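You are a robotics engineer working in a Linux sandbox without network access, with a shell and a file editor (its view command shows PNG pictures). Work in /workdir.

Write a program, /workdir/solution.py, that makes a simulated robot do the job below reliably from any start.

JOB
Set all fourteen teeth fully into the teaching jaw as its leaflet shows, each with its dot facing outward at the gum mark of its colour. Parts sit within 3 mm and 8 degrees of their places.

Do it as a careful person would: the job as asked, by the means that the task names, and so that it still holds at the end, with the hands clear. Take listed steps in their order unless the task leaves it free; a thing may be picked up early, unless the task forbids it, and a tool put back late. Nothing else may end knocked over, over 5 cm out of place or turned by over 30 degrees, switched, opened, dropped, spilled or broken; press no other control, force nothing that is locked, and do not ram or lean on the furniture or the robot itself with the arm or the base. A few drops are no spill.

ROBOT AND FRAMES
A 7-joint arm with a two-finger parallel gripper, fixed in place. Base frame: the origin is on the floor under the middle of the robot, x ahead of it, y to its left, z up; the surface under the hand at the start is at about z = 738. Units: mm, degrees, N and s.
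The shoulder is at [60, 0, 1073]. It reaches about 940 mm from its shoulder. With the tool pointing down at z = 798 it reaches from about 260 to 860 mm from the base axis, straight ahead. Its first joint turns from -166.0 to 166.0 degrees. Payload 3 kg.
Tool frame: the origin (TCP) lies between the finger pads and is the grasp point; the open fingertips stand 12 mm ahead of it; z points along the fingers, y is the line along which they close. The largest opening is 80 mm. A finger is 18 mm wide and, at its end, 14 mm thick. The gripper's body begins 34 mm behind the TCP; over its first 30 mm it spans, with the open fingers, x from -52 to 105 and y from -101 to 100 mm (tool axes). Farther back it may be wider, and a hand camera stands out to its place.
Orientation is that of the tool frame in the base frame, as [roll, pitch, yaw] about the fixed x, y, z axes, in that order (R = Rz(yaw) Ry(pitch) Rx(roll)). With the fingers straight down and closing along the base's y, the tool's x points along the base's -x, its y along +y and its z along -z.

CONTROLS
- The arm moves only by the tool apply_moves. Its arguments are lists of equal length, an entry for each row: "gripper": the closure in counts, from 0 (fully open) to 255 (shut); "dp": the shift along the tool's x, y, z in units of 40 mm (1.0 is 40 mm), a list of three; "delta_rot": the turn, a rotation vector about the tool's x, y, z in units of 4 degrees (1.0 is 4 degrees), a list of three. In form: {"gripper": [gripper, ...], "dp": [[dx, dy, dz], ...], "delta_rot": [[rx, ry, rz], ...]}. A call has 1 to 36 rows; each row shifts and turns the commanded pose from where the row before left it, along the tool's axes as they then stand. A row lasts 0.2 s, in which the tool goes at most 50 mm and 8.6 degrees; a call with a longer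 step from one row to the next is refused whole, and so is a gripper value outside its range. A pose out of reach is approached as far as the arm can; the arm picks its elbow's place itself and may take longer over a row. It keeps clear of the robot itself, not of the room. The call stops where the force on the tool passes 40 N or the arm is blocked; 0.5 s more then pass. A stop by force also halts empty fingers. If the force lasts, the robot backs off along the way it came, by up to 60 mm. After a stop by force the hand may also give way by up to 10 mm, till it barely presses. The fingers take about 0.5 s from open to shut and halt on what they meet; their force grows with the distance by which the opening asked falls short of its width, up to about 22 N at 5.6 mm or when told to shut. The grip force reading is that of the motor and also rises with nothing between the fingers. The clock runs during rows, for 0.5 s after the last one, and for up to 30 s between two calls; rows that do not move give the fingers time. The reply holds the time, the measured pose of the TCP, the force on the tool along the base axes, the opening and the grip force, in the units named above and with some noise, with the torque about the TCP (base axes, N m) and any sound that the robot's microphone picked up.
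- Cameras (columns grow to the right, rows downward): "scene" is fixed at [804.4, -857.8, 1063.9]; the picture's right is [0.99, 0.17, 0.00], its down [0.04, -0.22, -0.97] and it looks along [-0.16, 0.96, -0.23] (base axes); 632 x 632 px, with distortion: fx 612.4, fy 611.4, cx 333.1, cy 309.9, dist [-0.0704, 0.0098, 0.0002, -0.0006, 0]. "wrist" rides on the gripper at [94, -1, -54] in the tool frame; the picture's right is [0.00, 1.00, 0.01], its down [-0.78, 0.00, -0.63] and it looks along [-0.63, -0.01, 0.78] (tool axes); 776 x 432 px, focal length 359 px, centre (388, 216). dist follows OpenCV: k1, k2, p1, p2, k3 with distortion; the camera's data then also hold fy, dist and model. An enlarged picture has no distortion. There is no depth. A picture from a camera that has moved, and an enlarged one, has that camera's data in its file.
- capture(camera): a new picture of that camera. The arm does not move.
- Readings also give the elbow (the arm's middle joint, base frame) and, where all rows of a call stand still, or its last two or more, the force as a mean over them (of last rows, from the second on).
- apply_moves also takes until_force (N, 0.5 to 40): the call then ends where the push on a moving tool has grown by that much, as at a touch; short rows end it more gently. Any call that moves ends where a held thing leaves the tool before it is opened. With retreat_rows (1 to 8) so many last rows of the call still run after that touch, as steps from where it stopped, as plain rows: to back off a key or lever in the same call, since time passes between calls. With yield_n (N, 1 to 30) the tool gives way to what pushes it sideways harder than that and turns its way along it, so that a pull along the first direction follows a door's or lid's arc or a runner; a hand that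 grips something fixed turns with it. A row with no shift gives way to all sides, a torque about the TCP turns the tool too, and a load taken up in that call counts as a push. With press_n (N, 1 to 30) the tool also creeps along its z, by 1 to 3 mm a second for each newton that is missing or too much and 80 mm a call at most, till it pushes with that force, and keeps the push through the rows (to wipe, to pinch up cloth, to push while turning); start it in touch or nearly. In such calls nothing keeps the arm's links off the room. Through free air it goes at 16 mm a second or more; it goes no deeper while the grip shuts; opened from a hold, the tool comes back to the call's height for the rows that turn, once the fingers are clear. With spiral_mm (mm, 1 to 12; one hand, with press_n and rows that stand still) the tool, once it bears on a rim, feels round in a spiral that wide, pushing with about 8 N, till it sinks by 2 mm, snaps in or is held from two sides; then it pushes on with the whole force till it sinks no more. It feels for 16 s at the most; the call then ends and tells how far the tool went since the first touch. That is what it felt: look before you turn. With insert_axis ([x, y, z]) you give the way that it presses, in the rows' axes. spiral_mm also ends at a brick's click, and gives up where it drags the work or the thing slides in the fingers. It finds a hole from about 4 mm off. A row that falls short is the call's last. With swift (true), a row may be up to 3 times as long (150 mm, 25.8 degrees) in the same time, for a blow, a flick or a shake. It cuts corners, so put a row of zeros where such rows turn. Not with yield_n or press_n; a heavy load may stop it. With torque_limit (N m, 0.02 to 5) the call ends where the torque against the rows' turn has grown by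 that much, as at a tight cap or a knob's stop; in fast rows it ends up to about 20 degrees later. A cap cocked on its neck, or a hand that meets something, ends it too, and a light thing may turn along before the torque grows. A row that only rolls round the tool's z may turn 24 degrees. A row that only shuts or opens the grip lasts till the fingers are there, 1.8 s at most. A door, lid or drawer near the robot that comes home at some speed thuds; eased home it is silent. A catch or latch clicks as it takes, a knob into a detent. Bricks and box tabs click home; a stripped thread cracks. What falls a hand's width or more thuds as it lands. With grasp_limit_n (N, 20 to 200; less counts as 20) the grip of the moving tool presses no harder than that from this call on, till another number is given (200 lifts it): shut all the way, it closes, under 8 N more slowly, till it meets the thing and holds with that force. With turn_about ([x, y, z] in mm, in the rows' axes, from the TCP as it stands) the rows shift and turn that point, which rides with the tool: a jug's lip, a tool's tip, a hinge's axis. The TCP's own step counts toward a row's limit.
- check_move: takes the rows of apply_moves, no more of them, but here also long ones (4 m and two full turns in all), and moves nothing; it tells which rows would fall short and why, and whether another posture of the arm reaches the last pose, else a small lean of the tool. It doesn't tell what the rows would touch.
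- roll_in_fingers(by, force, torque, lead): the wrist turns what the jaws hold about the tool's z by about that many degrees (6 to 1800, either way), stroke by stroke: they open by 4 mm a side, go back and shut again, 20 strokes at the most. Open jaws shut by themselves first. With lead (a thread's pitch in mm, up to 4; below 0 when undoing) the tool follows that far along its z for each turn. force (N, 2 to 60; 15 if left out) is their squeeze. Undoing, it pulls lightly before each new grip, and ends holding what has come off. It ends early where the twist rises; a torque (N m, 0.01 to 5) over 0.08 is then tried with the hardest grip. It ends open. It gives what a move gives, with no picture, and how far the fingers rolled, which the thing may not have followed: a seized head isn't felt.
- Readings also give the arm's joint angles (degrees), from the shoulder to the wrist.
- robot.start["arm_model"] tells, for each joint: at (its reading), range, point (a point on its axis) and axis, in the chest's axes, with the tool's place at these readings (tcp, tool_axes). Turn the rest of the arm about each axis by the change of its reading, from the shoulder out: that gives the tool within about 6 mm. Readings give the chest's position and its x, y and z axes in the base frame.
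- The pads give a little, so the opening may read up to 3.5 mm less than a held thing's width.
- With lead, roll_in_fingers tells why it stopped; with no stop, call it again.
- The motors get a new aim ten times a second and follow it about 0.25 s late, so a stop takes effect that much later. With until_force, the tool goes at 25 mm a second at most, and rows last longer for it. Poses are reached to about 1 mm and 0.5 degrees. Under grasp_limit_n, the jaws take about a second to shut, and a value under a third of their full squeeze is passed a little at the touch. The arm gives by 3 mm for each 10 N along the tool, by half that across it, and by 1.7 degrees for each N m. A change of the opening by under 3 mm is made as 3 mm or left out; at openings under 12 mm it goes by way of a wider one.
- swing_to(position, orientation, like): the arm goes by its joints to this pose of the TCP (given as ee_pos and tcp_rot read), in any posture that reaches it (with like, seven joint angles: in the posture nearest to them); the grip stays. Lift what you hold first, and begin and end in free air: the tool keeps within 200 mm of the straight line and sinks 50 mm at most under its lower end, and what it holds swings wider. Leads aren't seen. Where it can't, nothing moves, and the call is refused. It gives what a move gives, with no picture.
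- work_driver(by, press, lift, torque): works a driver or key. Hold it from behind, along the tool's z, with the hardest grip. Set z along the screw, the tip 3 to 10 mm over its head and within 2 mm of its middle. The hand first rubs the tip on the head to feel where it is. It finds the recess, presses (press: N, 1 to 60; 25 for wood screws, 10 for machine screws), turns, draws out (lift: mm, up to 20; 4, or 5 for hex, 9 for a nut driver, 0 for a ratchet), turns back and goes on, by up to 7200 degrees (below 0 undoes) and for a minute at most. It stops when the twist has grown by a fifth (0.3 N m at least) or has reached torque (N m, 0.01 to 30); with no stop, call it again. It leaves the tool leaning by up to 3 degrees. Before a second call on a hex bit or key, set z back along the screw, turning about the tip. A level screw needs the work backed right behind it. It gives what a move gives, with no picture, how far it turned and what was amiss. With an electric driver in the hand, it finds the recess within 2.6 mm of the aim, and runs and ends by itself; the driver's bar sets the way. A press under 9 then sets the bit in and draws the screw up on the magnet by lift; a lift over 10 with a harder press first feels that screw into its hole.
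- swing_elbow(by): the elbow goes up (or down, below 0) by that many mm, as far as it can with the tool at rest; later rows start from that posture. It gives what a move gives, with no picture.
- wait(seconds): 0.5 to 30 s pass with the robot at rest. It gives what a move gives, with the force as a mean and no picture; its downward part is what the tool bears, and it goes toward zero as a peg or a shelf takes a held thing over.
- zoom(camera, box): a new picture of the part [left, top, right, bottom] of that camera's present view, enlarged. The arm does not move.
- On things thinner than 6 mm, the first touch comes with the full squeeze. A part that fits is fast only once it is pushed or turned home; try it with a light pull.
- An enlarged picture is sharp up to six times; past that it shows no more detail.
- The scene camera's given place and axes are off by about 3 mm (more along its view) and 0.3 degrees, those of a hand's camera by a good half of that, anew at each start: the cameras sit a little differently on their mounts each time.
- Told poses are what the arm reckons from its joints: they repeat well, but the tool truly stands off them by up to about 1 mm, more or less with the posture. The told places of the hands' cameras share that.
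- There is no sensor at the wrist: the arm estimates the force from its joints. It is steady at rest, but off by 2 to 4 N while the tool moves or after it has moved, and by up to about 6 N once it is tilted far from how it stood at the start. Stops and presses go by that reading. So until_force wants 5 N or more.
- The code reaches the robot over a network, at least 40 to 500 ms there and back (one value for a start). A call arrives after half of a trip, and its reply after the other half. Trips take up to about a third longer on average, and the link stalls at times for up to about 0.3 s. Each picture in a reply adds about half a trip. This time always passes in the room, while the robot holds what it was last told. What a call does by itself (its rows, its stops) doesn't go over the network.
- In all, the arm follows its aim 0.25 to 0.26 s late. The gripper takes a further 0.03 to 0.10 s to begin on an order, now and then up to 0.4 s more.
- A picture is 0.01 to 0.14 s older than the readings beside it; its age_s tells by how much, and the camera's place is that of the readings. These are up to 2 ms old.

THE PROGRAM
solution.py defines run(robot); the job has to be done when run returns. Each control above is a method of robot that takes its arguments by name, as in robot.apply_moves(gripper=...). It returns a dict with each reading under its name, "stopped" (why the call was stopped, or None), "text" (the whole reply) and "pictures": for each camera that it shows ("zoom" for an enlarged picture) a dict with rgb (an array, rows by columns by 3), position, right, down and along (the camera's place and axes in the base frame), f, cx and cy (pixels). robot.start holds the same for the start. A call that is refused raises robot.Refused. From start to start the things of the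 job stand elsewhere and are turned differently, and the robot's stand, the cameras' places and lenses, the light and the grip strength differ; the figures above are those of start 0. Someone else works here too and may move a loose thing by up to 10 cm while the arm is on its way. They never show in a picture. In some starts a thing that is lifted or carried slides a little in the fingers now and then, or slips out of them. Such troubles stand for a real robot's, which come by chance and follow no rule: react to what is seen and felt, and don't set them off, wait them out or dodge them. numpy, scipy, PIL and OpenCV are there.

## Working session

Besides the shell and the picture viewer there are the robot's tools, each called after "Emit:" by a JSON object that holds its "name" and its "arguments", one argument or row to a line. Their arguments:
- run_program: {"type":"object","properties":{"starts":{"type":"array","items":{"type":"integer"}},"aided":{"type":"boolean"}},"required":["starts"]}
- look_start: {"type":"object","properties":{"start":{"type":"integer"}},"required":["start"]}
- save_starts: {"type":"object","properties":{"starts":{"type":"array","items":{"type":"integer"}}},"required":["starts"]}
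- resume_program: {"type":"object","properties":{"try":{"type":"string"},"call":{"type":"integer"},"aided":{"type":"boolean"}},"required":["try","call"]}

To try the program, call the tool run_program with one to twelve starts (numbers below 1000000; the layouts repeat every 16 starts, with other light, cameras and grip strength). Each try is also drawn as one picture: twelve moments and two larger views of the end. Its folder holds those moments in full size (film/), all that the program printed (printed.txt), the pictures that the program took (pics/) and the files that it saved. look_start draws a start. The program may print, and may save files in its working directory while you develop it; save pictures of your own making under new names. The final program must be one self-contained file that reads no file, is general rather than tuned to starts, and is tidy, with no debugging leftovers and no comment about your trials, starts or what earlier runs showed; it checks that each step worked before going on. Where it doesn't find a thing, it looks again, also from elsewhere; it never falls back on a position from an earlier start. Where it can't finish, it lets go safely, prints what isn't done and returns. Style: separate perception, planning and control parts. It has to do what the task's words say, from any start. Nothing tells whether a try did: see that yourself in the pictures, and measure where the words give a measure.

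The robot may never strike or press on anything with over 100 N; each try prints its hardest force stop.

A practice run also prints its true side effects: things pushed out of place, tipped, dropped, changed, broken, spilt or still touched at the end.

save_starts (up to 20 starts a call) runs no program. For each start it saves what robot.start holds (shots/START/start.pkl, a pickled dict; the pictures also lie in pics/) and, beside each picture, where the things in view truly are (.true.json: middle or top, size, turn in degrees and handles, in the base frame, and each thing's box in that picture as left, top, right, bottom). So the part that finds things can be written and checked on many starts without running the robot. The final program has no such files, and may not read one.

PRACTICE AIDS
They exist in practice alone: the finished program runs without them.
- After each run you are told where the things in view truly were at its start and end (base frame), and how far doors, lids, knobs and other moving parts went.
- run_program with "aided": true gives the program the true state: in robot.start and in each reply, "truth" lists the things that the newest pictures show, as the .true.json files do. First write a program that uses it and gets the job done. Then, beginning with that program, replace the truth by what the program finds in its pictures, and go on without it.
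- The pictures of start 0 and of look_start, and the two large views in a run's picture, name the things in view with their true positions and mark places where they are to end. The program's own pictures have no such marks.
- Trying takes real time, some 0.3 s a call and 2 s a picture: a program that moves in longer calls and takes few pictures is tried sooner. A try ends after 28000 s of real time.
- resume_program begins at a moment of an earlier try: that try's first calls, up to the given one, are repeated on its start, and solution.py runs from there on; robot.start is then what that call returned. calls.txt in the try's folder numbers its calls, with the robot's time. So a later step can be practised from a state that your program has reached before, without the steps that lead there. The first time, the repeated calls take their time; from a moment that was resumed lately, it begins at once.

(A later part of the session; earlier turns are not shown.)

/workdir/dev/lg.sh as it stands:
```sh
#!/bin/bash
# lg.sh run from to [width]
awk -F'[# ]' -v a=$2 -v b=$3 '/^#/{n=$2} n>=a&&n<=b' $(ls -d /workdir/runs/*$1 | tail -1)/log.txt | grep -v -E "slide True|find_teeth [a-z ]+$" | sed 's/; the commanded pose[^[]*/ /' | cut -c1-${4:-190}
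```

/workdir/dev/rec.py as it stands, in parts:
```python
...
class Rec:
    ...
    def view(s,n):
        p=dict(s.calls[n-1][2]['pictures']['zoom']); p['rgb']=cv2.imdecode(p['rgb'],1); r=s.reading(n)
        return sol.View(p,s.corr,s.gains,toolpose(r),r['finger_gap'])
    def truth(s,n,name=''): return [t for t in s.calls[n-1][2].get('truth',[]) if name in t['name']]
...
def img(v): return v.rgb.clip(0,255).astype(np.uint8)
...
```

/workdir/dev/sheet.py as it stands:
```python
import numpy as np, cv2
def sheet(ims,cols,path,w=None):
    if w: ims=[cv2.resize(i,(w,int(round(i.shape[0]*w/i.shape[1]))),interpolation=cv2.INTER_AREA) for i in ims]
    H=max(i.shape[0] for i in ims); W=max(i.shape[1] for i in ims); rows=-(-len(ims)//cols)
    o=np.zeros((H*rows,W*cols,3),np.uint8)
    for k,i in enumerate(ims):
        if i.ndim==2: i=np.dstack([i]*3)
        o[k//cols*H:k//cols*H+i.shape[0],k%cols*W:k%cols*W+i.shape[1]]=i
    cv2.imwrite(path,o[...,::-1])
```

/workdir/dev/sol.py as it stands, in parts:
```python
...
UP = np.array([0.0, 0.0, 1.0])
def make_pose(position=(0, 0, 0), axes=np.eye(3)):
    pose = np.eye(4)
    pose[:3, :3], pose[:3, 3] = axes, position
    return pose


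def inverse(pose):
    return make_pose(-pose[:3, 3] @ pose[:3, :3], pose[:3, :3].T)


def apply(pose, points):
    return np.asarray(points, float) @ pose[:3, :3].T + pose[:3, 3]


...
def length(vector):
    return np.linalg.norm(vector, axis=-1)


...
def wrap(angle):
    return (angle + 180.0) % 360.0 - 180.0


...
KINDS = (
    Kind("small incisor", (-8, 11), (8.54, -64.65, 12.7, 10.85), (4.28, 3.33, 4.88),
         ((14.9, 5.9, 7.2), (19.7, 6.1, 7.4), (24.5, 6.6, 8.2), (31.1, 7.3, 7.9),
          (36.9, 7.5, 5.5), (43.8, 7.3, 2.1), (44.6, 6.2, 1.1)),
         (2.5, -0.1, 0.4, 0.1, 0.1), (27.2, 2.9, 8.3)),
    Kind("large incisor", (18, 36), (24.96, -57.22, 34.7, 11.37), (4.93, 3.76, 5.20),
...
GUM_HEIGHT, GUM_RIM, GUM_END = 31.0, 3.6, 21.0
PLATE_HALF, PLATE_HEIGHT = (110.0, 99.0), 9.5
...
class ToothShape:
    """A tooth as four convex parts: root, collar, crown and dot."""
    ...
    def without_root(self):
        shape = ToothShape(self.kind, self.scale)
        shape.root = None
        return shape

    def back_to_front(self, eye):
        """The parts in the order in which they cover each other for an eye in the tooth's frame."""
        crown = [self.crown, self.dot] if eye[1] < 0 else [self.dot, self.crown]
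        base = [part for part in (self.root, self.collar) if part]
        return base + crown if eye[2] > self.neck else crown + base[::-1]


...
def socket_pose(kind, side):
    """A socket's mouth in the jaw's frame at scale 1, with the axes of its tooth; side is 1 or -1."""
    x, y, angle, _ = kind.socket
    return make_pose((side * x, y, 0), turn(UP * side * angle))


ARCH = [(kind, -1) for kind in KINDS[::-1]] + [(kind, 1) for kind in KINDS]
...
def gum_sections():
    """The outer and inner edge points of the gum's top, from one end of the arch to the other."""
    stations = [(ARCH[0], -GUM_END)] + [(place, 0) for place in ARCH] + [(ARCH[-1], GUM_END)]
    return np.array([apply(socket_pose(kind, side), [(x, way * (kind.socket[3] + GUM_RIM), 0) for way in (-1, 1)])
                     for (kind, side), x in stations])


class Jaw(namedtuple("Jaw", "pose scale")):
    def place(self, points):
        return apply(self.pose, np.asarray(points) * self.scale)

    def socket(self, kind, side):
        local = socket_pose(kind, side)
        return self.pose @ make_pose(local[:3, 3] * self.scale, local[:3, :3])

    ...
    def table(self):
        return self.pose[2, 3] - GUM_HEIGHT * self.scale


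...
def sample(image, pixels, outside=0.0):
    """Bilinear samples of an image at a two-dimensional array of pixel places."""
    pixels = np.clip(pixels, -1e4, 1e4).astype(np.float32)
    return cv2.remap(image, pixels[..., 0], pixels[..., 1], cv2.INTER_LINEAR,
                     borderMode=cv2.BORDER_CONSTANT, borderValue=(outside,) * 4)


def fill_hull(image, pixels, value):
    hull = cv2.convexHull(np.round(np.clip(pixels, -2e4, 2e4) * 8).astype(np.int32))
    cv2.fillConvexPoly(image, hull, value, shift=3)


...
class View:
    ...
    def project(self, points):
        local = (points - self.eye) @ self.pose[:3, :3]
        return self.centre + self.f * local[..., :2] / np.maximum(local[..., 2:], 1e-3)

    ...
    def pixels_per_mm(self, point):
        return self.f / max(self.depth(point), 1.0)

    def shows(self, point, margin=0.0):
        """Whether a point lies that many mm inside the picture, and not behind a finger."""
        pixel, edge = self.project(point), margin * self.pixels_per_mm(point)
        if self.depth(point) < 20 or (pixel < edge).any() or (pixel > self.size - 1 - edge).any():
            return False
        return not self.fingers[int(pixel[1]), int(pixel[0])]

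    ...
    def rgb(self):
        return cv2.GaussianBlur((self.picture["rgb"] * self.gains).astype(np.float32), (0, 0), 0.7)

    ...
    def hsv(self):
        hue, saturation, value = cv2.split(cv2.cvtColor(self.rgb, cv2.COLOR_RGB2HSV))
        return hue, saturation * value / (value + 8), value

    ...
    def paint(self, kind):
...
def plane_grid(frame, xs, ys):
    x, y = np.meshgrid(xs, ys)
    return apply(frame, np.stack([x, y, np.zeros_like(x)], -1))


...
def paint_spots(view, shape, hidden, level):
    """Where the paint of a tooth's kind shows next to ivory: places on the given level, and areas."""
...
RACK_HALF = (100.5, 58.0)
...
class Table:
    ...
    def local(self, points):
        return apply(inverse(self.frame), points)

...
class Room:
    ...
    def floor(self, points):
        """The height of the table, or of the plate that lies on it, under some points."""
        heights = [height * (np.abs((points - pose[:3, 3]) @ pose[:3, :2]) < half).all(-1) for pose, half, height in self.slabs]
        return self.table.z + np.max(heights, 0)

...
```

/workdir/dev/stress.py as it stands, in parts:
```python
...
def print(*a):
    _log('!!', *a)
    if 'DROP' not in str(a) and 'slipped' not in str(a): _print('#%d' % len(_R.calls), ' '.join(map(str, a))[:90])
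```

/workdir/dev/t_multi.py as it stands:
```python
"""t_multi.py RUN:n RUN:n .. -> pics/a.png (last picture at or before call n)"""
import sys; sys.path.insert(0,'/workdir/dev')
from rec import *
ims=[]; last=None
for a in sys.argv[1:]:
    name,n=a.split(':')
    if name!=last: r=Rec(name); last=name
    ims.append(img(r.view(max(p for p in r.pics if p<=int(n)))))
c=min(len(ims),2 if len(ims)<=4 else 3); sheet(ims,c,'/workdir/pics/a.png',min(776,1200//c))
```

View /workdir/pics/a.png

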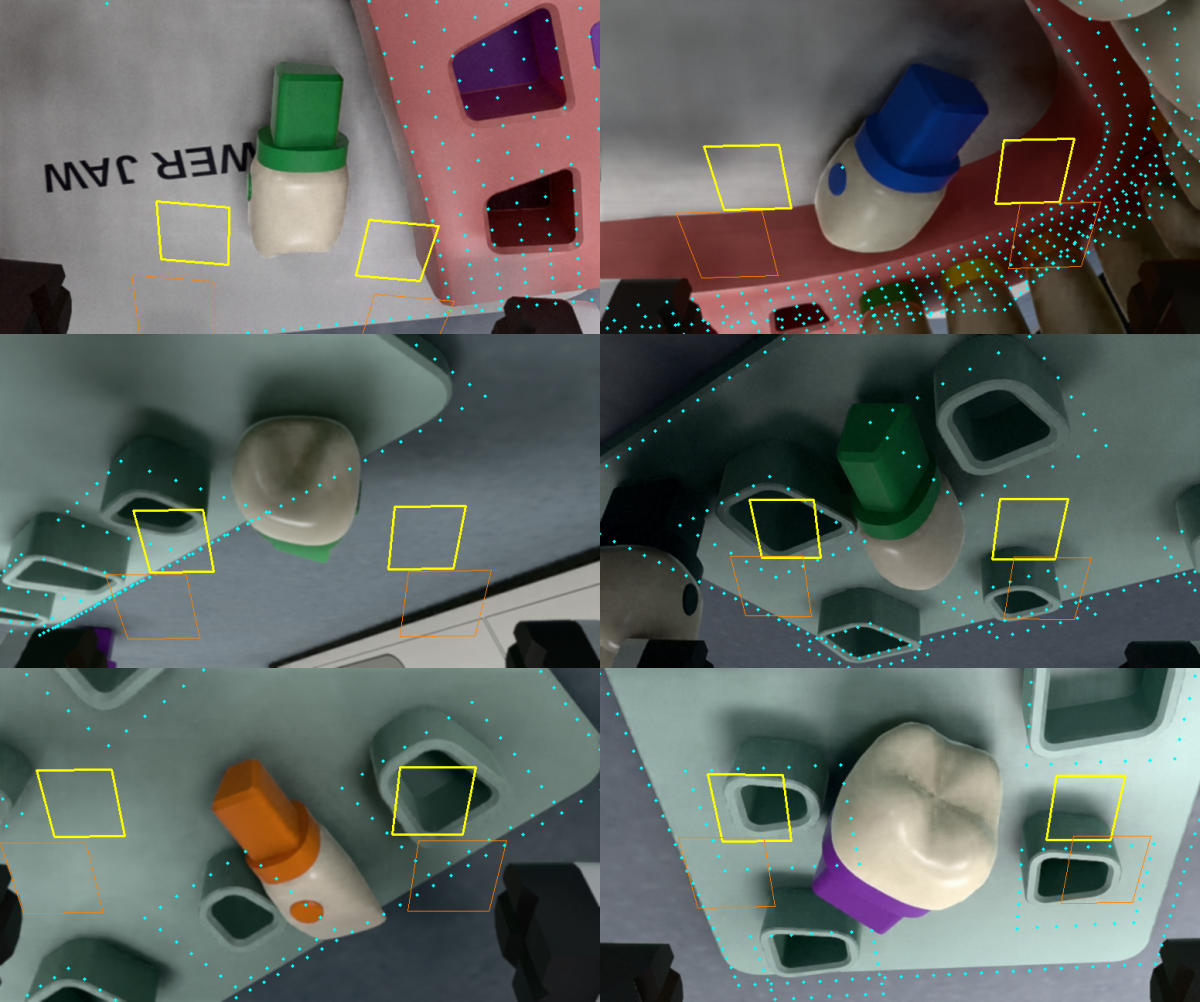

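```bash
cd /workdir && export OMP_NUM_THREADS=1 && dev/lg.sh 016_start2003 80 330 150 | grep -E "DROP|small incisor|locate|slipped" | head -20; echo; dev/lg.sh 016_start2006 80 400 150 | grep -E "DROP|small incisor|slipped" | head; echo;  dev/lg.sh 016_start2004 80 400 150 | grep -E "DROP|small incisor|slipped" | head; python dev/t_multi.py 016_start2003:291 016_start2003:1289 016_start2004:1080 016_start2008:308 016_start2009:633 016_start2015:206 016_start2015:672 016_start2004:735 016_start2003:286
```

```text
#127 find_teeth small incisor [314 648 759] t0 s1.14 c0.61 p+0.11 | [323 529 765] t0 s0.67 c0.18 p-0.02
#133 locate n2 s1.70 c0.87 p+0.50 lead 0.39 [313.7 647.2 757.9] t0 y27 ERR[-0.3 -0.8 -0.1] t0 y-1
#135 _plan small incisor h28 phi90 pitch+0 w18.9 open+14 -> -1 tilt0 toolpitch-0
#251 find_teeth small incisor [323 529 765] t0 s0.68 c0.31 p+0.01 | [716 403 768] t23 s0.70 c0.51 p-0.11
#257 locate n2 s1.07 c0.36 p+0.22 lead 0.22 [322.7 529.0 764.7] t0 y-40 ERR[-1.3 -1.0 -0.3] t0 y+0
#259 _plan small incisor h28 phi90 pitch+0 w18.9 open+14 -> 1 tilt0 toolpitch-0
!! Setback: a small incisor DROP.
#291 locate n2 s0.63 c0.49 p-0.16 lead 0.05 [707.0 397.9 746.4] t88 y-101 ERR[285.0 88.9 -31.6] t0 y-52
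!! Setback: a small incisor is not where it was.

#84 find_teeth small incisor [520 576 758] t32 s0.71 c0.48 p-0.07 | [595 173 757] t0 s1.39 c0.59 p+0.37
#124 find_teeth small incisor [595 173 756] t0 s1.31 c0.61 p+0.43 | [515 573 757] t0 s1.15 c0.48 p+0.21
#132 _plan small incisor h28 phi0 pitch-5 w16.8 open+14 -> [263 507] tilt0 toolpitch-5
#152 _plan small incisor h28 phi90 pitch+12 w18.4 open+14 -> -1 tilt0 toolpitch+12
!! Setback: a small incisor DROP.
#178 find_teeth small incisor [595 173 757] t0 s1.35 c0.57 p+0.35
#188 _plan small incisor h28 phi90 pitch+0 w18.4 open+14 -> 1 tilt0 toolpitch+0
#299 find_teeth small incisor [541 298 775] t0 s0.65 c0.19 p+0.06

#88 _plan small incisor h28 phi0 pitch+0 w16.7 open+14 -> [649 226] tilt0 toolpitch-0
#110 _plan small incisor h28 phi90 pitch+0 w18.3 open+14 -> 1 tilt0 toolpitch+0
!! Setback: a small incisor DROP.
#136 find_teeth small incisor [555 250 808] t0 s1.60 c0.78 p+0.45
#146 _plan small incisor h28 phi90 pitch+0 w18.3 open+14 -> 1 tilt0 toolpitch-0
#172 _plan small incisor h28 phi90 pitch+6 w18.3 open+14 -> -1 tilt0 toolpitch+6
!! Setback: a small incisor DROP.
#203 find_teeth small incisor [352 374 755] t85 s1.45 c0.68 p+0.38
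#211 _plan small incisor h23 phi9 pitch+15 w50.6 open+14 -> [668 243] tilt85 toolpitch+15
!! Setback: a small incisor DROP.
```

View /workdir/pics/a.png

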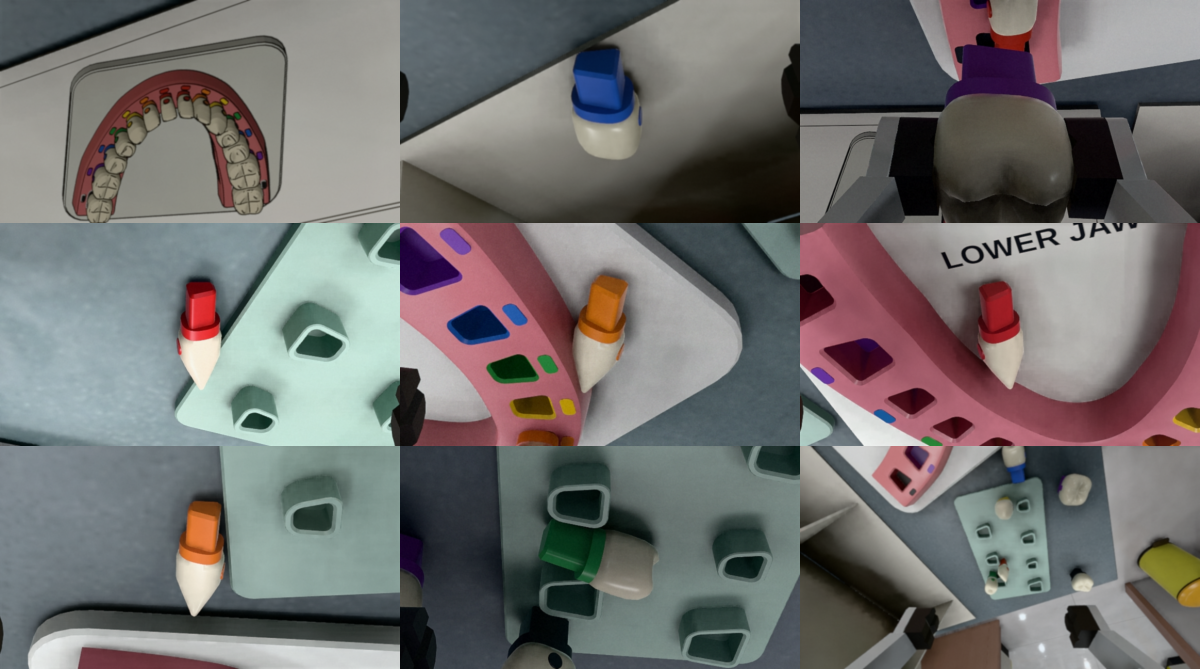

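```bash
cd /workdir && export OMP_NUM_THREADS=1 && cat > /tmp/a.py <<'E'
import sys; sys.path.insert(0,'/workdir/dev')
from rec import *
from sol import *
r=Rec('016_start2006'); T=r.table()
for n in range(158,170):
    c=r.calls[n-1]
    if 'ee_pos' in c[2]: print(n,T.local(c[2]['ee_pos']),c[2]['finger_gap'])
print(T.ys[T.top.any(1).argmax()],np.median(T.feet))
s={}
for n in r.pics:
    for t in r.truth(n,'small incisor'): s.setdefault(tuple(np.round(T.local(t['centre'])/3)*3),[]).append(n)
for k,v in s.items(): print(np.array(k),v[0],v[-1],len(v))
r=Rec('016_start2004')
for n in range(733,738):
    c=r.calls[n-1]
    if 'ee_pos' in c[2]: print(n,c[2]['ee_pos'],c[2]['tcp_rot'],c[2]['finger_gap'],len(c[1].get('dp',[])))
E
python /tmp/a.py;  dev/lg.sh 016_start2008 300 310 150; cat dev/t_why.py; cat src/p3*
```

```text
160 [  2.5 -64.2 101.9] 16.7
161 [ 17.7 -69.  109.5] 32.7
162 [ 17.6 -69.1 134.4] 32.7
163 [ 17.6 -69.1 134.4] 0.0
165 [  -6.7 -124.   179.8] 80.2
168 [-105.8  -84.8  166.3] 80.2
-198.0 135.0
[-207.   96.   24.] 2 134 40
[ 144. -117.   24.] 2 190 52
[-330. -135.   45.] 140 140 1
[-330. -135.   24.] 147 154 3
[-219. -531. -678.] 166 811 175
[ 15. -72. 105.] 196 197 2
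[ 15. -72.  42.] 203 811 165
735 [743.2, 74.7, 818.7] [179.7, -10.1, 9.9] 80.0 36
736 [742.3, 75.9, 807.9] [-180.0, -10.1, 10.3] 80.0 3
737 [692.9, 116.7, 852.1] [180.0, -10.1, 9.8] 80.0 6
#310 locate n2 s1.68 c0.86 p+0.63 lead 0.11 [366.5 383.2 751.4] t85 y-78 ERR[0.5 0.2 -0.6] t86 y+3
#310 _plan small incisor NONE
!! Setback: there is no way to take the small incisor.
import sys; sys.path.insert(0,'dev')
from t_sim import *
import collections; from sheet import sheet
ims=[]
for a in sys.argv[1:]:
    s,seed=map(int,a.split('/')); R,sc,F,t=scatter(s,seed); room=sc.room(t); P=Planner(room,t); C=collections.Counter()
    for (c,h,ct),p,r,ah in itertools.product(P._grips(t.pose,False),range(-48,49,12),(0,-9,9,-18,18),(0,5)):
        g=P._grasp(t.pose,h,p,r,ct,0,ah,7)
        if g is None: C['miss']+=1; continue
        C['S'*int(strain(g.tool)==np.inf)+'H'*int(room.hand_room(g.tool)<3)+'F'*int(room.finger_room(g.tool,g.opening)<1.2)+'R'*int(P._rest_axes(g,False)[1]<4)]+=1
    print(a,dict(C))
    im=np.full((300,300,3),255,np.uint8); o=sc.table.local(t.middle)
    px=lambda p:((sc.table.local(p)-o)[:,:2]*(1,-1)+150).astype(int)
    for p,q in zip(px(room.points),room.points): cv2.circle(im,tuple(map(int,p)),1,(int(min(255,4*(q[2]-sc.table.z))),0,0),-1)
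    for p in px(t.points): cv2.circle(im,tuple(map(int,p)),1,(0,160,0),-1)
    for p in px(apply(sc.table.frame,np.c_[sc.table.xs,sc.table.feet,0*sc.table.xs])): cv2.circle(im,tuple(map(int,p)),1,(0,0,255),-1)
    ims.append(im)
sheet(ims,3,'pics/a.png',300)
# =============================================================================================
# Perception: the jaw, and the hand camera's calibration
# =============================================================================================

GUM_COLOUR = np.array([215, 135, 150])
MARK_COLOURS = dict(zip(KINDS, np.array([(195, 62, 70), (222, 128, 78), (230, 192, 85), (88, 162, 105),
                                         (78, 116, 195), (148, 94, 190), (75, 74, 80)])))

Sighting = namedtuple("Sighting", "view marks pixels")


def plane_grid(frame, xs, ys):
    x, y = np.meshgrid(xs, ys)
    return apply(frame, np.stack([x, y, np.zeros_like(x)], -1))


def pink_places(view, level):
    """Places within the arm's reach at which a picture shows something pink, the largest first."""
    found = blobs(cv2.morphologyEx(view.pink, cv2.MORPH_CLOSE, np.ones((7, 7))) > 0.4, 60)
    places = [view.on_level(pixel, level) for pixel, _ in sorted(found, key=lambda blob: -blob[1])]
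    return [place for place in places if 300 < length(place[:2]) < 950]


def guess_jaws(view, level, scales):
    """Yields jaws that explain the largest patches of pink in a picture, each to a few mm."""
    cell, half = 3.0, 50
    xs = np.arange(-480, 481, cell)
    grid = plane_grid(make_pose(view.on_level(view.size / 2, level)), xs, xs)
    pink = sample(view.pink, view.project(grid))
    pink = cv2.GaussianBlur(cv2.morphologyEx(pink, cv2.MORPH_CLOSE, np.ones((9, 9))), (0, 0), 1.0)
    density, pink = cv2.blur(pink, (60, 60), borderType=cv2.BORDER_CONSTANT), np.pad(pink, half)
    sections = gum_sections()
    for _ in range(4):
        row, column = np.unravel_index(density.argmax(), density.shape)
        density[length(grid - grid[row, column]) < 150] = 0
        rows, columns = (slice(max(at - 30, 0), at + 31 + 2 * half) for at in (row, column))
        # The gum's flank shows as a second band, shifted toward the eye.
        flank = (view.eye - grid[row, column]) * (GUM_HEIGHT - PLATE_HEIGHT) / (view.eye[2] - level + GUM_HEIGHT)
        best, jaw = 0.45, None
        for scale, yaw in itertools.product(scales, range(0, 360, 3)):
            band = np.zeros((2 * half + 1,) * 2, np.float32)
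            edges = sections @ turn(UP * yaw).T * scale
            ring = np.vstack([edges[:, 0], edges[::-1, 1]])
            for shift in (0, flank * scale):
                cv2.fillPoly(band, [np.round(((ring + shift)[:, :2] / cell + half) * 8).astype(np.int32)], 1.0, shift=3)
            _, match, _, (u, v) = cv2.minMaxLoc(cv2.matchTemplate(pink[rows, columns], band, cv2.TM_CCOEFF_NORMED))
            if match > best:
                best, jaw = match, Jaw(make_pose(grid[rows.start + v, columns.start + u], turn(UP * yaw)), scale)
        if jaw:
            yield jaw


def find_marks(view, jaw, reach, hidden):
    """The gum marks that show within reach (mm) of where the jaw would have them."""
    cell = 0.2
    half = np.array(MARK_HALF) * jaw.scale
    columns, rows = np.round((half + 1.0) / cell).astype(int)
    x, y = np.meshgrid(np.arange(-columns, columns + 1) * cell, np.arange(-rows, rows + 1) * cell)
    beyond = np.hypot(np.maximum(np.abs(x) - half[0] + 2, 0), np.maximum(np.abs(y) - half[1] + 2, 0)) - 2
    slack = int(reach / cell)
    xs, ys = (np.arange(-n - slack, n + slack + 1) * cell for n in (columns, rows))
    marks, pixels = [], []
    for index, (kind, side) in enumerate(ARCH):
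        frame = make_pose(jaw.place(MARKS[index]), jaw.socket(kind, side)[:3, :3])
        if sample(hidden, view.project(plane_grid(frame, x[0, ::4], y[::4, 0])), 1).any():
            continue
        soft = 0.15 + 1.2 / view.pixels_per_mm(frame[:3, 3])
        patch = sample(view.rgb, view.project(plane_grid(frame, xs, ys))) @ unit(MARK_COLOURS[kind] - GUM_COLOUR)
        match = cv2.matchTemplate(np.float32(patch - patch.mean()), np.float32(ramp(beyond, soft, -soft)),
                                  cv2.TM_CCOEFF_NORMED)
        _, best, _, (u, v) = cv2.minMaxLoc(match)
        if best > 0.8 and 0 < u < 2 * slack and 0 < v < 2 * slack:
            fine = [0.5 * (c - a) / max(2 * b - a - c, 1e-6) for a, b, c in (match[v, u - 1:u + 2], match[v - 1:v + 2, u])]
            marks.append(index)
            pixels.append(view.project(apply(frame, np.r_[(np.add((u, v), fine) - slack) * cell, 0])))
    return Sighting(view, np.array(marks, int), np.reshape(pixels, (-1, 2)))


def align(source, target, stretch):
    """The turn, scale and shift in the plane that take source points to target points."""
    a, b = (p[:, 0] + 1j * p[:, 1] for p in (source, target))
    factor = np.vdot(a - a.mean(), b - b.mean()) / np.vdot(a - a.mean(), a - a.mean())
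    factor = factor if stretch else factor / abs(factor)
    return factor, b.mean() - factor * a.mean()


def track_jaw(view, jaw, reach, hidden, least=4, stretch=False):
    """The jaw as the gum marks of one picture place it, with those marks; (None, None) if too few agree."""
    seen = find_marks(view, jaw, reach, hidden)
    if len(seen.marks) < least:
        return None, None
    level = jaw.pose[2, 3]
    model, found = MARKS[seen.marks] * jaw.scale, view.on_level(seen.pixels, level)

    def fitted(chosen):
        factor, shift = align(model[chosen], found[chosen], stretch)
        return Jaw(make_pose((shift.real, shift.imag, level), turn(UP * np.angle(factor, deg=True))),
                   jaw.scale * abs(factor))

    tolerance = 0.6 + 0.8 / view.pixels_per_mm(found.mean(0))
    agreeing = max((length(fitted(list(pair)).place(MARKS[seen.marks]) - found) < tolerance
                    for pair in itertools.combinations(range(len(found)), 2)), key=np.sum)
    if agreeing.sum() < least:
        return None, None
    return fitted(agreeing), Sighting(view, seen.marks[agreeing], seen.pixels[agreeing])


def detect_jaw(view, level, scale=None):
    """Finds the jaw anywhere in a picture, taking the gum's top to be at the given level."""
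    for jaw in guess_jaws(view, level, [scale] if scale else np.arange(0.9, 1.3, 0.06)):
        for reach, least in ((8, 4), (3, 6)):
            jaw = jaw and track_jaw(view, jaw, reach, view.fingers, least, stretch=scale is None)[0]
        if jaw:
            return jaw
    return None


def calibrate(sightings, jaw):
    """The jaw and the error of the camera's mount that fit all sightings, and the misfit in pixels."""
    told = [camera_pose(seen.view.picture) for seen in sightings]

    def unpack(x):
        return Jaw(make_pose(x[:3], turn(UP * x[3])), x[4] / 100), make_pose(x[5:8], turn(x[8:11]))

    def misses(x):
        trial, correction = unpack(x)
        gaps = []
        for seen, pose, wobble in zip(sightings, told, x[11:].reshape(-1, 3)):
            local = apply(inverse(pose @ correction), trial.place(MARKS[seen.marks]) + wobble)
            gaps.append(seen.view.centre + seen.view.f * local[:, :2] / local[:, 2:] - seen.pixels)
        return np.concatenate(gaps).ravel()

    first = np.r_[jaw.pose[:3, 3], bearing(jaw.pose[:3, 0]), 100 * jaw.scale, np.zeros(6 + 3 * len(told))]
    x = least_squares(lambda x: np.r_[misses(x) / 0.25, x[5:8] / 2.5, x[8:11] / 0.2, x[11:] / 0.3], first).x
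    return *unpack(x), np.sqrt(np.mean(misses(x) ** 2))


def white_gains(views, jaw):
    """Channel gains that make the jaw's white plate grey. Where it glares, the fringes of its lettering serve."""
    patch = plane_grid(np.eye(4), np.arange(-25, 25, 0.5), np.arange(-10, 90, 0.5))
    points = jaw.place(patch - UP * (GUM_HEIGHT - PLATE_HEIGHT))
    colours = np.vstack([sample(view.picture["rgb"], view.project(points)).reshape(-1, 3) for view in views])
    colours = colours[(colours.min(1) > 80) & (colours.max(1) < 246)].astype(float)
    if len(colours) < 50:
        return np.ones(3)
    white = np.median(colours / colours.mean(1, keepdims=True), 0)
    return white.mean() / white
```

```bash
cd /workdir && export OMP_NUM_THREADS=1
cat > /tmp/a.py <<'E'
import sys; sys.path.insert(0,'/workdir/dev')
from rec import *
from sol import *
r=Rec('016_start2015'); j=r.jaw
vs=[r.view(n) for n in r.pics[:1]+r.pics[2:11]]
xs=np.arange(-115,115,0.4); ys=np.arange(-100,104,0.4)
ims=[]
for z in (0,PLATE_HEIGHT-GUM_HEIGHT):
    G=j.place(plane_grid(make_pose((0,0,z)),xs,ys))
    P=np.array([np.where(sample(v.fingers,v.project(G),1)>0,1,sample(v.pink,v.project(G))) for v in vs])
    R=np.array([sample(v.rgb,v.project(G)) for v in vs]); k=P.argmin(0)
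    im=np.take_along_axis(R,k[None,...,None],0)[0].clip(0,255).astype(np.uint8).copy()
    S=gum_sections(); ring=np.vstack([S[:,0],S[::-1,1]])
    cv2.polylines(im,[((ring[:,:2]-(xs[0],ys[0]))/0.4*8).astype(np.int32)],True,(0,255,255),1,cv2.LINE_AA,3); ims.append(im)
sheet(ims,2,'pics/a.png',575)
E
python /tmp/a.py
```

```text
(no output)
```

View /workdir/pics/a.png

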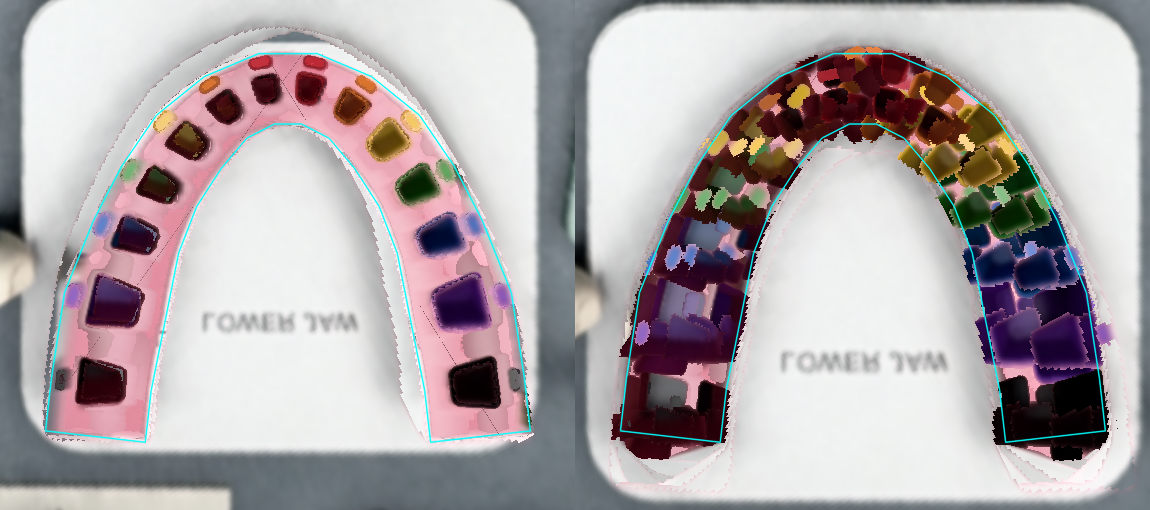

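```bash
cd /workdir && export OMP_NUM_THREADS=1 && cat > /tmp/a.py <<'E'
import sys; sys.path.insert(0,'/workdir/dev')
from rec import *
from sol import *
ims=[]
def sec(g):
    st = [(ARCH[0], -GUM_END-g)] + [(place, 0) for place in ARCH] + [(ARCH[-1], GUM_END+g)]
    S=np.array([apply(socket_pose(kind, side), [(x, way * (kind.socket[3] + GUM_RIM+g), 0) for way in (-1, 1)]) for (kind, side), x in st]); return np.vstack([S[:,0],S[::-1,1]])
for name,n in (('2015',204),('2015',206),('2009',633),('2000',819)):
    r=Rec('016_start'+name); v=r.view(max(p for p in r.pics if p<=n)); im=img(v); j=r.jaw
    for g,z,c in ((0,0,(0,255,255)),(0,-21.5,(0,255,0)),(4,-21.5,(255,255,0))):
        cv2.polylines(im,[(v.project(j.place(sec(g)+UP*z))*8).clip(-1e6,1e6).astype(np.int32)],True,c,1,cv2.LINE_AA,3)
    ims.append(im)
sheet(ims,2,'pics/a.png',640)
E
python /tmp/a.py
```

```text
(no output)
```

View /workdir/pics/a.png

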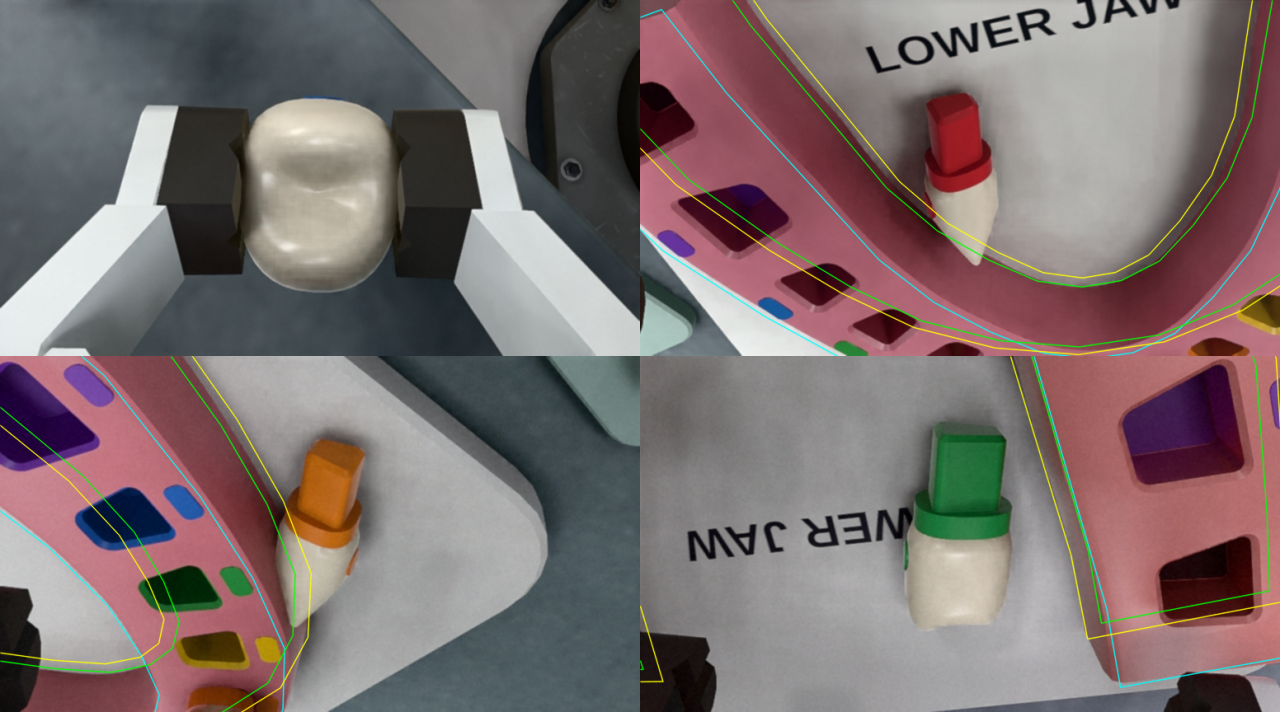

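```bash
cd /workdir && export OMP_NUM_THREADS=1
cat > /tmp/a.py <<'E'
import sys; sys.path.insert(0,'/workdir/dev')
from rec import *
from sol import *
r=Rec('016_start2003'); T=r.table(); P=np.array([268,532,751.]); sh=ToothShape(KINDS[0],r.jaw.scale); print(r.gains)
ns=[n for n in r.pics if 275<n<345 and r.view(n).shows(P,20)]; ims=[]
for n in ns[:8]:
    v=r.view(n); p=v.project(P); k=v.pixels_per_mm(P); M=np.float32([[150/80/k,0,75-p[0]*150/80/k],[0,150/80/k,75-p[1]*150/80/k]])
    ims+=[cv2.warpAffine(img(v),M,(150,150)),cv2.warpAffine((np.dstack([v.paint(sh.kind),v.ivory,v.ivory])*255).astype(np.uint8),M,(150,150))]
    print(n,[(a.round(),int(b)) for a,b in paint_spots(v,sh,v.fingers,T.z+12) if length(a-P)<60])
sheet(ims,8,'pics/a.png',150)
E
python /tmp/a.py
```

```text
[0.9 1.  1. ]
276 []
279 []
282 []
285 []
294 [(array([273., 553., 745.]), 52)]
309 []
312 []
342 [(array([265., 562., 745.]), 97)]
```

View /workdir/pics/a.png

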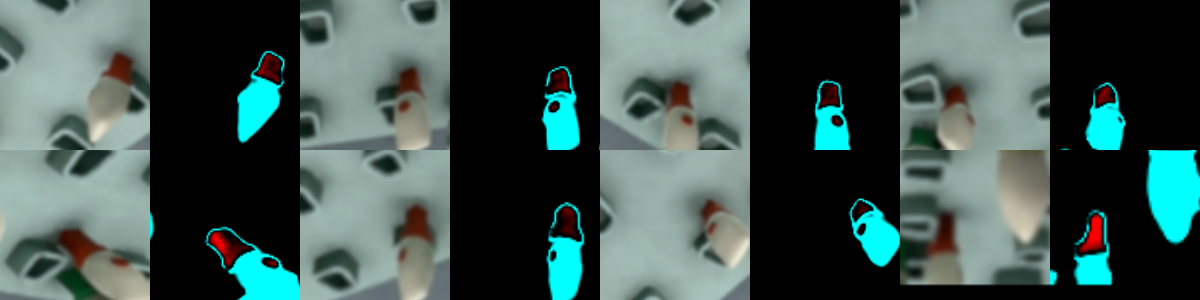

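```bash
cd /workdir && export OMP_NUM_THREADS=1 && cat > dev/t_hue.py <<'E'
import sys; sys.path.insert(0,'/workdir/dev')
from rec import *
from sol import *
out=[]
for name in sys.argv[2:]:
    r=Rec(name); fits=pickle.load(open(r.dir+'/fits.pkl','rb'))
    if not fits: continue
    T=r.table()
    for tag,n,k,p,q in fits:
        sh=ToothShape(KINDS[k],r.jaw.scale)
        if tag=='fit_seated': sh=sh.without_root()
        if tag in('fit_held','fit_seated'): p=q
        rack=any((np.abs(apply(inverse(a.pose),p[:3,3])[:2])<np.multiply(RACK_HALF,r.jaw.scale)).all() for a in T.racks)
        for m in [x for x in r.pics if x<=n][-(2 if tag=='inspect' else 1):]:
            v=r.view(m); L=np.zeros(v.size[::-1],np.uint8)
            for part in sh.back_to_front(apply(inverse(p),v.eye)): fill_hull(L,v.project(apply(p,part.points)),part.label)
            M=cv2.erode(np.uint8((L==1)&(v.fingers==0)),np.ones((7,7)))>0; I=cv2.erode(np.uint8((L==2)&(v.fingers==0)),np.ones((7,7)))>0
            M&=v.hsv[1]>0.45
            if M.sum()>150 and I.sum()>100: out.append((name,m,tag,k,rack,*np.percentile(wrap(v.hsv[0][M]-120)+120,(15,50,85)),np.median(v.rgb[M],0),np.median(v.rgb[I],0)))
pickle.dump(out,open(sys.argv[1],'wb'))
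E
(python dev/t_hue.py /tmp/h1.pkl $(ls runs | grep -E "^015_") & python dev/t_hue.py /tmp/h2.pkl $(ls runs | grep -E "^016_"); wait)
cat > /tmp/a.py <<'E'
import pickle,numpy as np
D=pickle.load(open('/tmp/h1.pkl','rb'))+pickle.load(open('/tmp/h2.pkl','rb'))
for k in range(6):
    s=''
    for lab,f in (('rack',lambda d:d[4] and d[2] in('inspect','still_there')),('table',lambda d:not d[4] and d[2] in('inspect','still_there')),('held',lambda d:d[2]=='fit_held'),('seat',lambda d:d[2]=='fit_seated')):
        h=np.array([d[6] for d in D if d[3]==k and f(d)]); s+=' %s %d %s'%(lab,len(h),np.percentile(h,(0,5,50,95,100)).round().astype(int))
    print(k,s)
for k,sg in ((0,-1),(1,1)):
    for d in sorted([d for d in D if d[3]==k and d[2]=='inspect'],key=lambda d:sg*d[6])[:6]: print(d[:5],np.round(d[5:8]),d[8].round(),d[9].round())
E
python /tmp/a.py
```

```text
0  rack 33 [-5  0  6 14 15] table 324 [-9 -6  3 11 14] held 60 [-4 -2  6 12 12] seat 39 [-4 -4  4  9 10]
1  rack 88 [23 25 29 36 37] table 391 [20 23 29 33 34] held 78 [23 25 29 33 33] seat 33 [19 21 26 29 30]
2  rack 48 [48 51 54 58 59] table 129 [46 47 51 55 56] held 53 [44 45 49 53 55] seat 23 [39 39 42 45 46]
3  rack 53 [136 137 144 147 151] table 267 [121 133 142 151 156] held 56 [112 119 130 143 148] seat 20 [ 83  84 102 112 125]
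4  rack 41 [206 206 214 219 220] table 170 [209 210 216 221 226] held 55 [210 214 219 225 225] seat 18 [222 230 235 248 255]
5  rack 24 [264 265 276 279 280] table 205 [266 267 273 279 285] held 93 [271 275 280 284 287] seat 13 [-58 -56 290 297 298]
('016_start2003', 254, 'inspect', 0, True) [14. 15. 15.] [59. 15.  1.] [141. 139. 122.]
('016_start2003', 257, 'inspect', 0, True) [14. 14. 15.] [92. 28.  8.] [142. 142. 124.]
('016_start2011', 122, 'inspect', 0, True) [12. 14. 15.] [89. 21.  1.] [173. 168. 148.]
('016_start2011', 125, 'inspect', 0, True) [12. 13. 15.] [91. 26.  7.] [141. 139. 120.]
('016_start2014', 306, 'inspect', 0, False) [12. 13. 13.] [147.  40.  11.] [186. 178. 155.]
('016_start2014', 582, 'inspect', 0, False) [10. 12. 13.] [175.  40.   3.] [225. 216. 191.]
('016_start2008', 962, 'inspect', 1, False) [17. 20. 26.] [241. 134.  82.] [238. 224. 206.]
('016_start2008', 902, 'inspect', 1, False) [18. 20. 27.] [244. 136.  82.] [244. 231. 212.]
('016_start2008', 922, 'inspect', 1, False) [18. 21. 27.] [244. 136.  82.] [245. 232. 212.]
('016_start2008', 730, 'inspect', 1, False) [21. 22. 26.] [242. 123.  47.] [246. 232. 214.]
('016_start2008', 787, 'inspect', 1, False) [16. 22. 27.] [194.  96.  23.] [208. 195. 178.]
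('016_start2008', 1055, 'inspect', 1, True) [21. 23. 26.] [245. 127.  51.] [247. 233. 214.]
```

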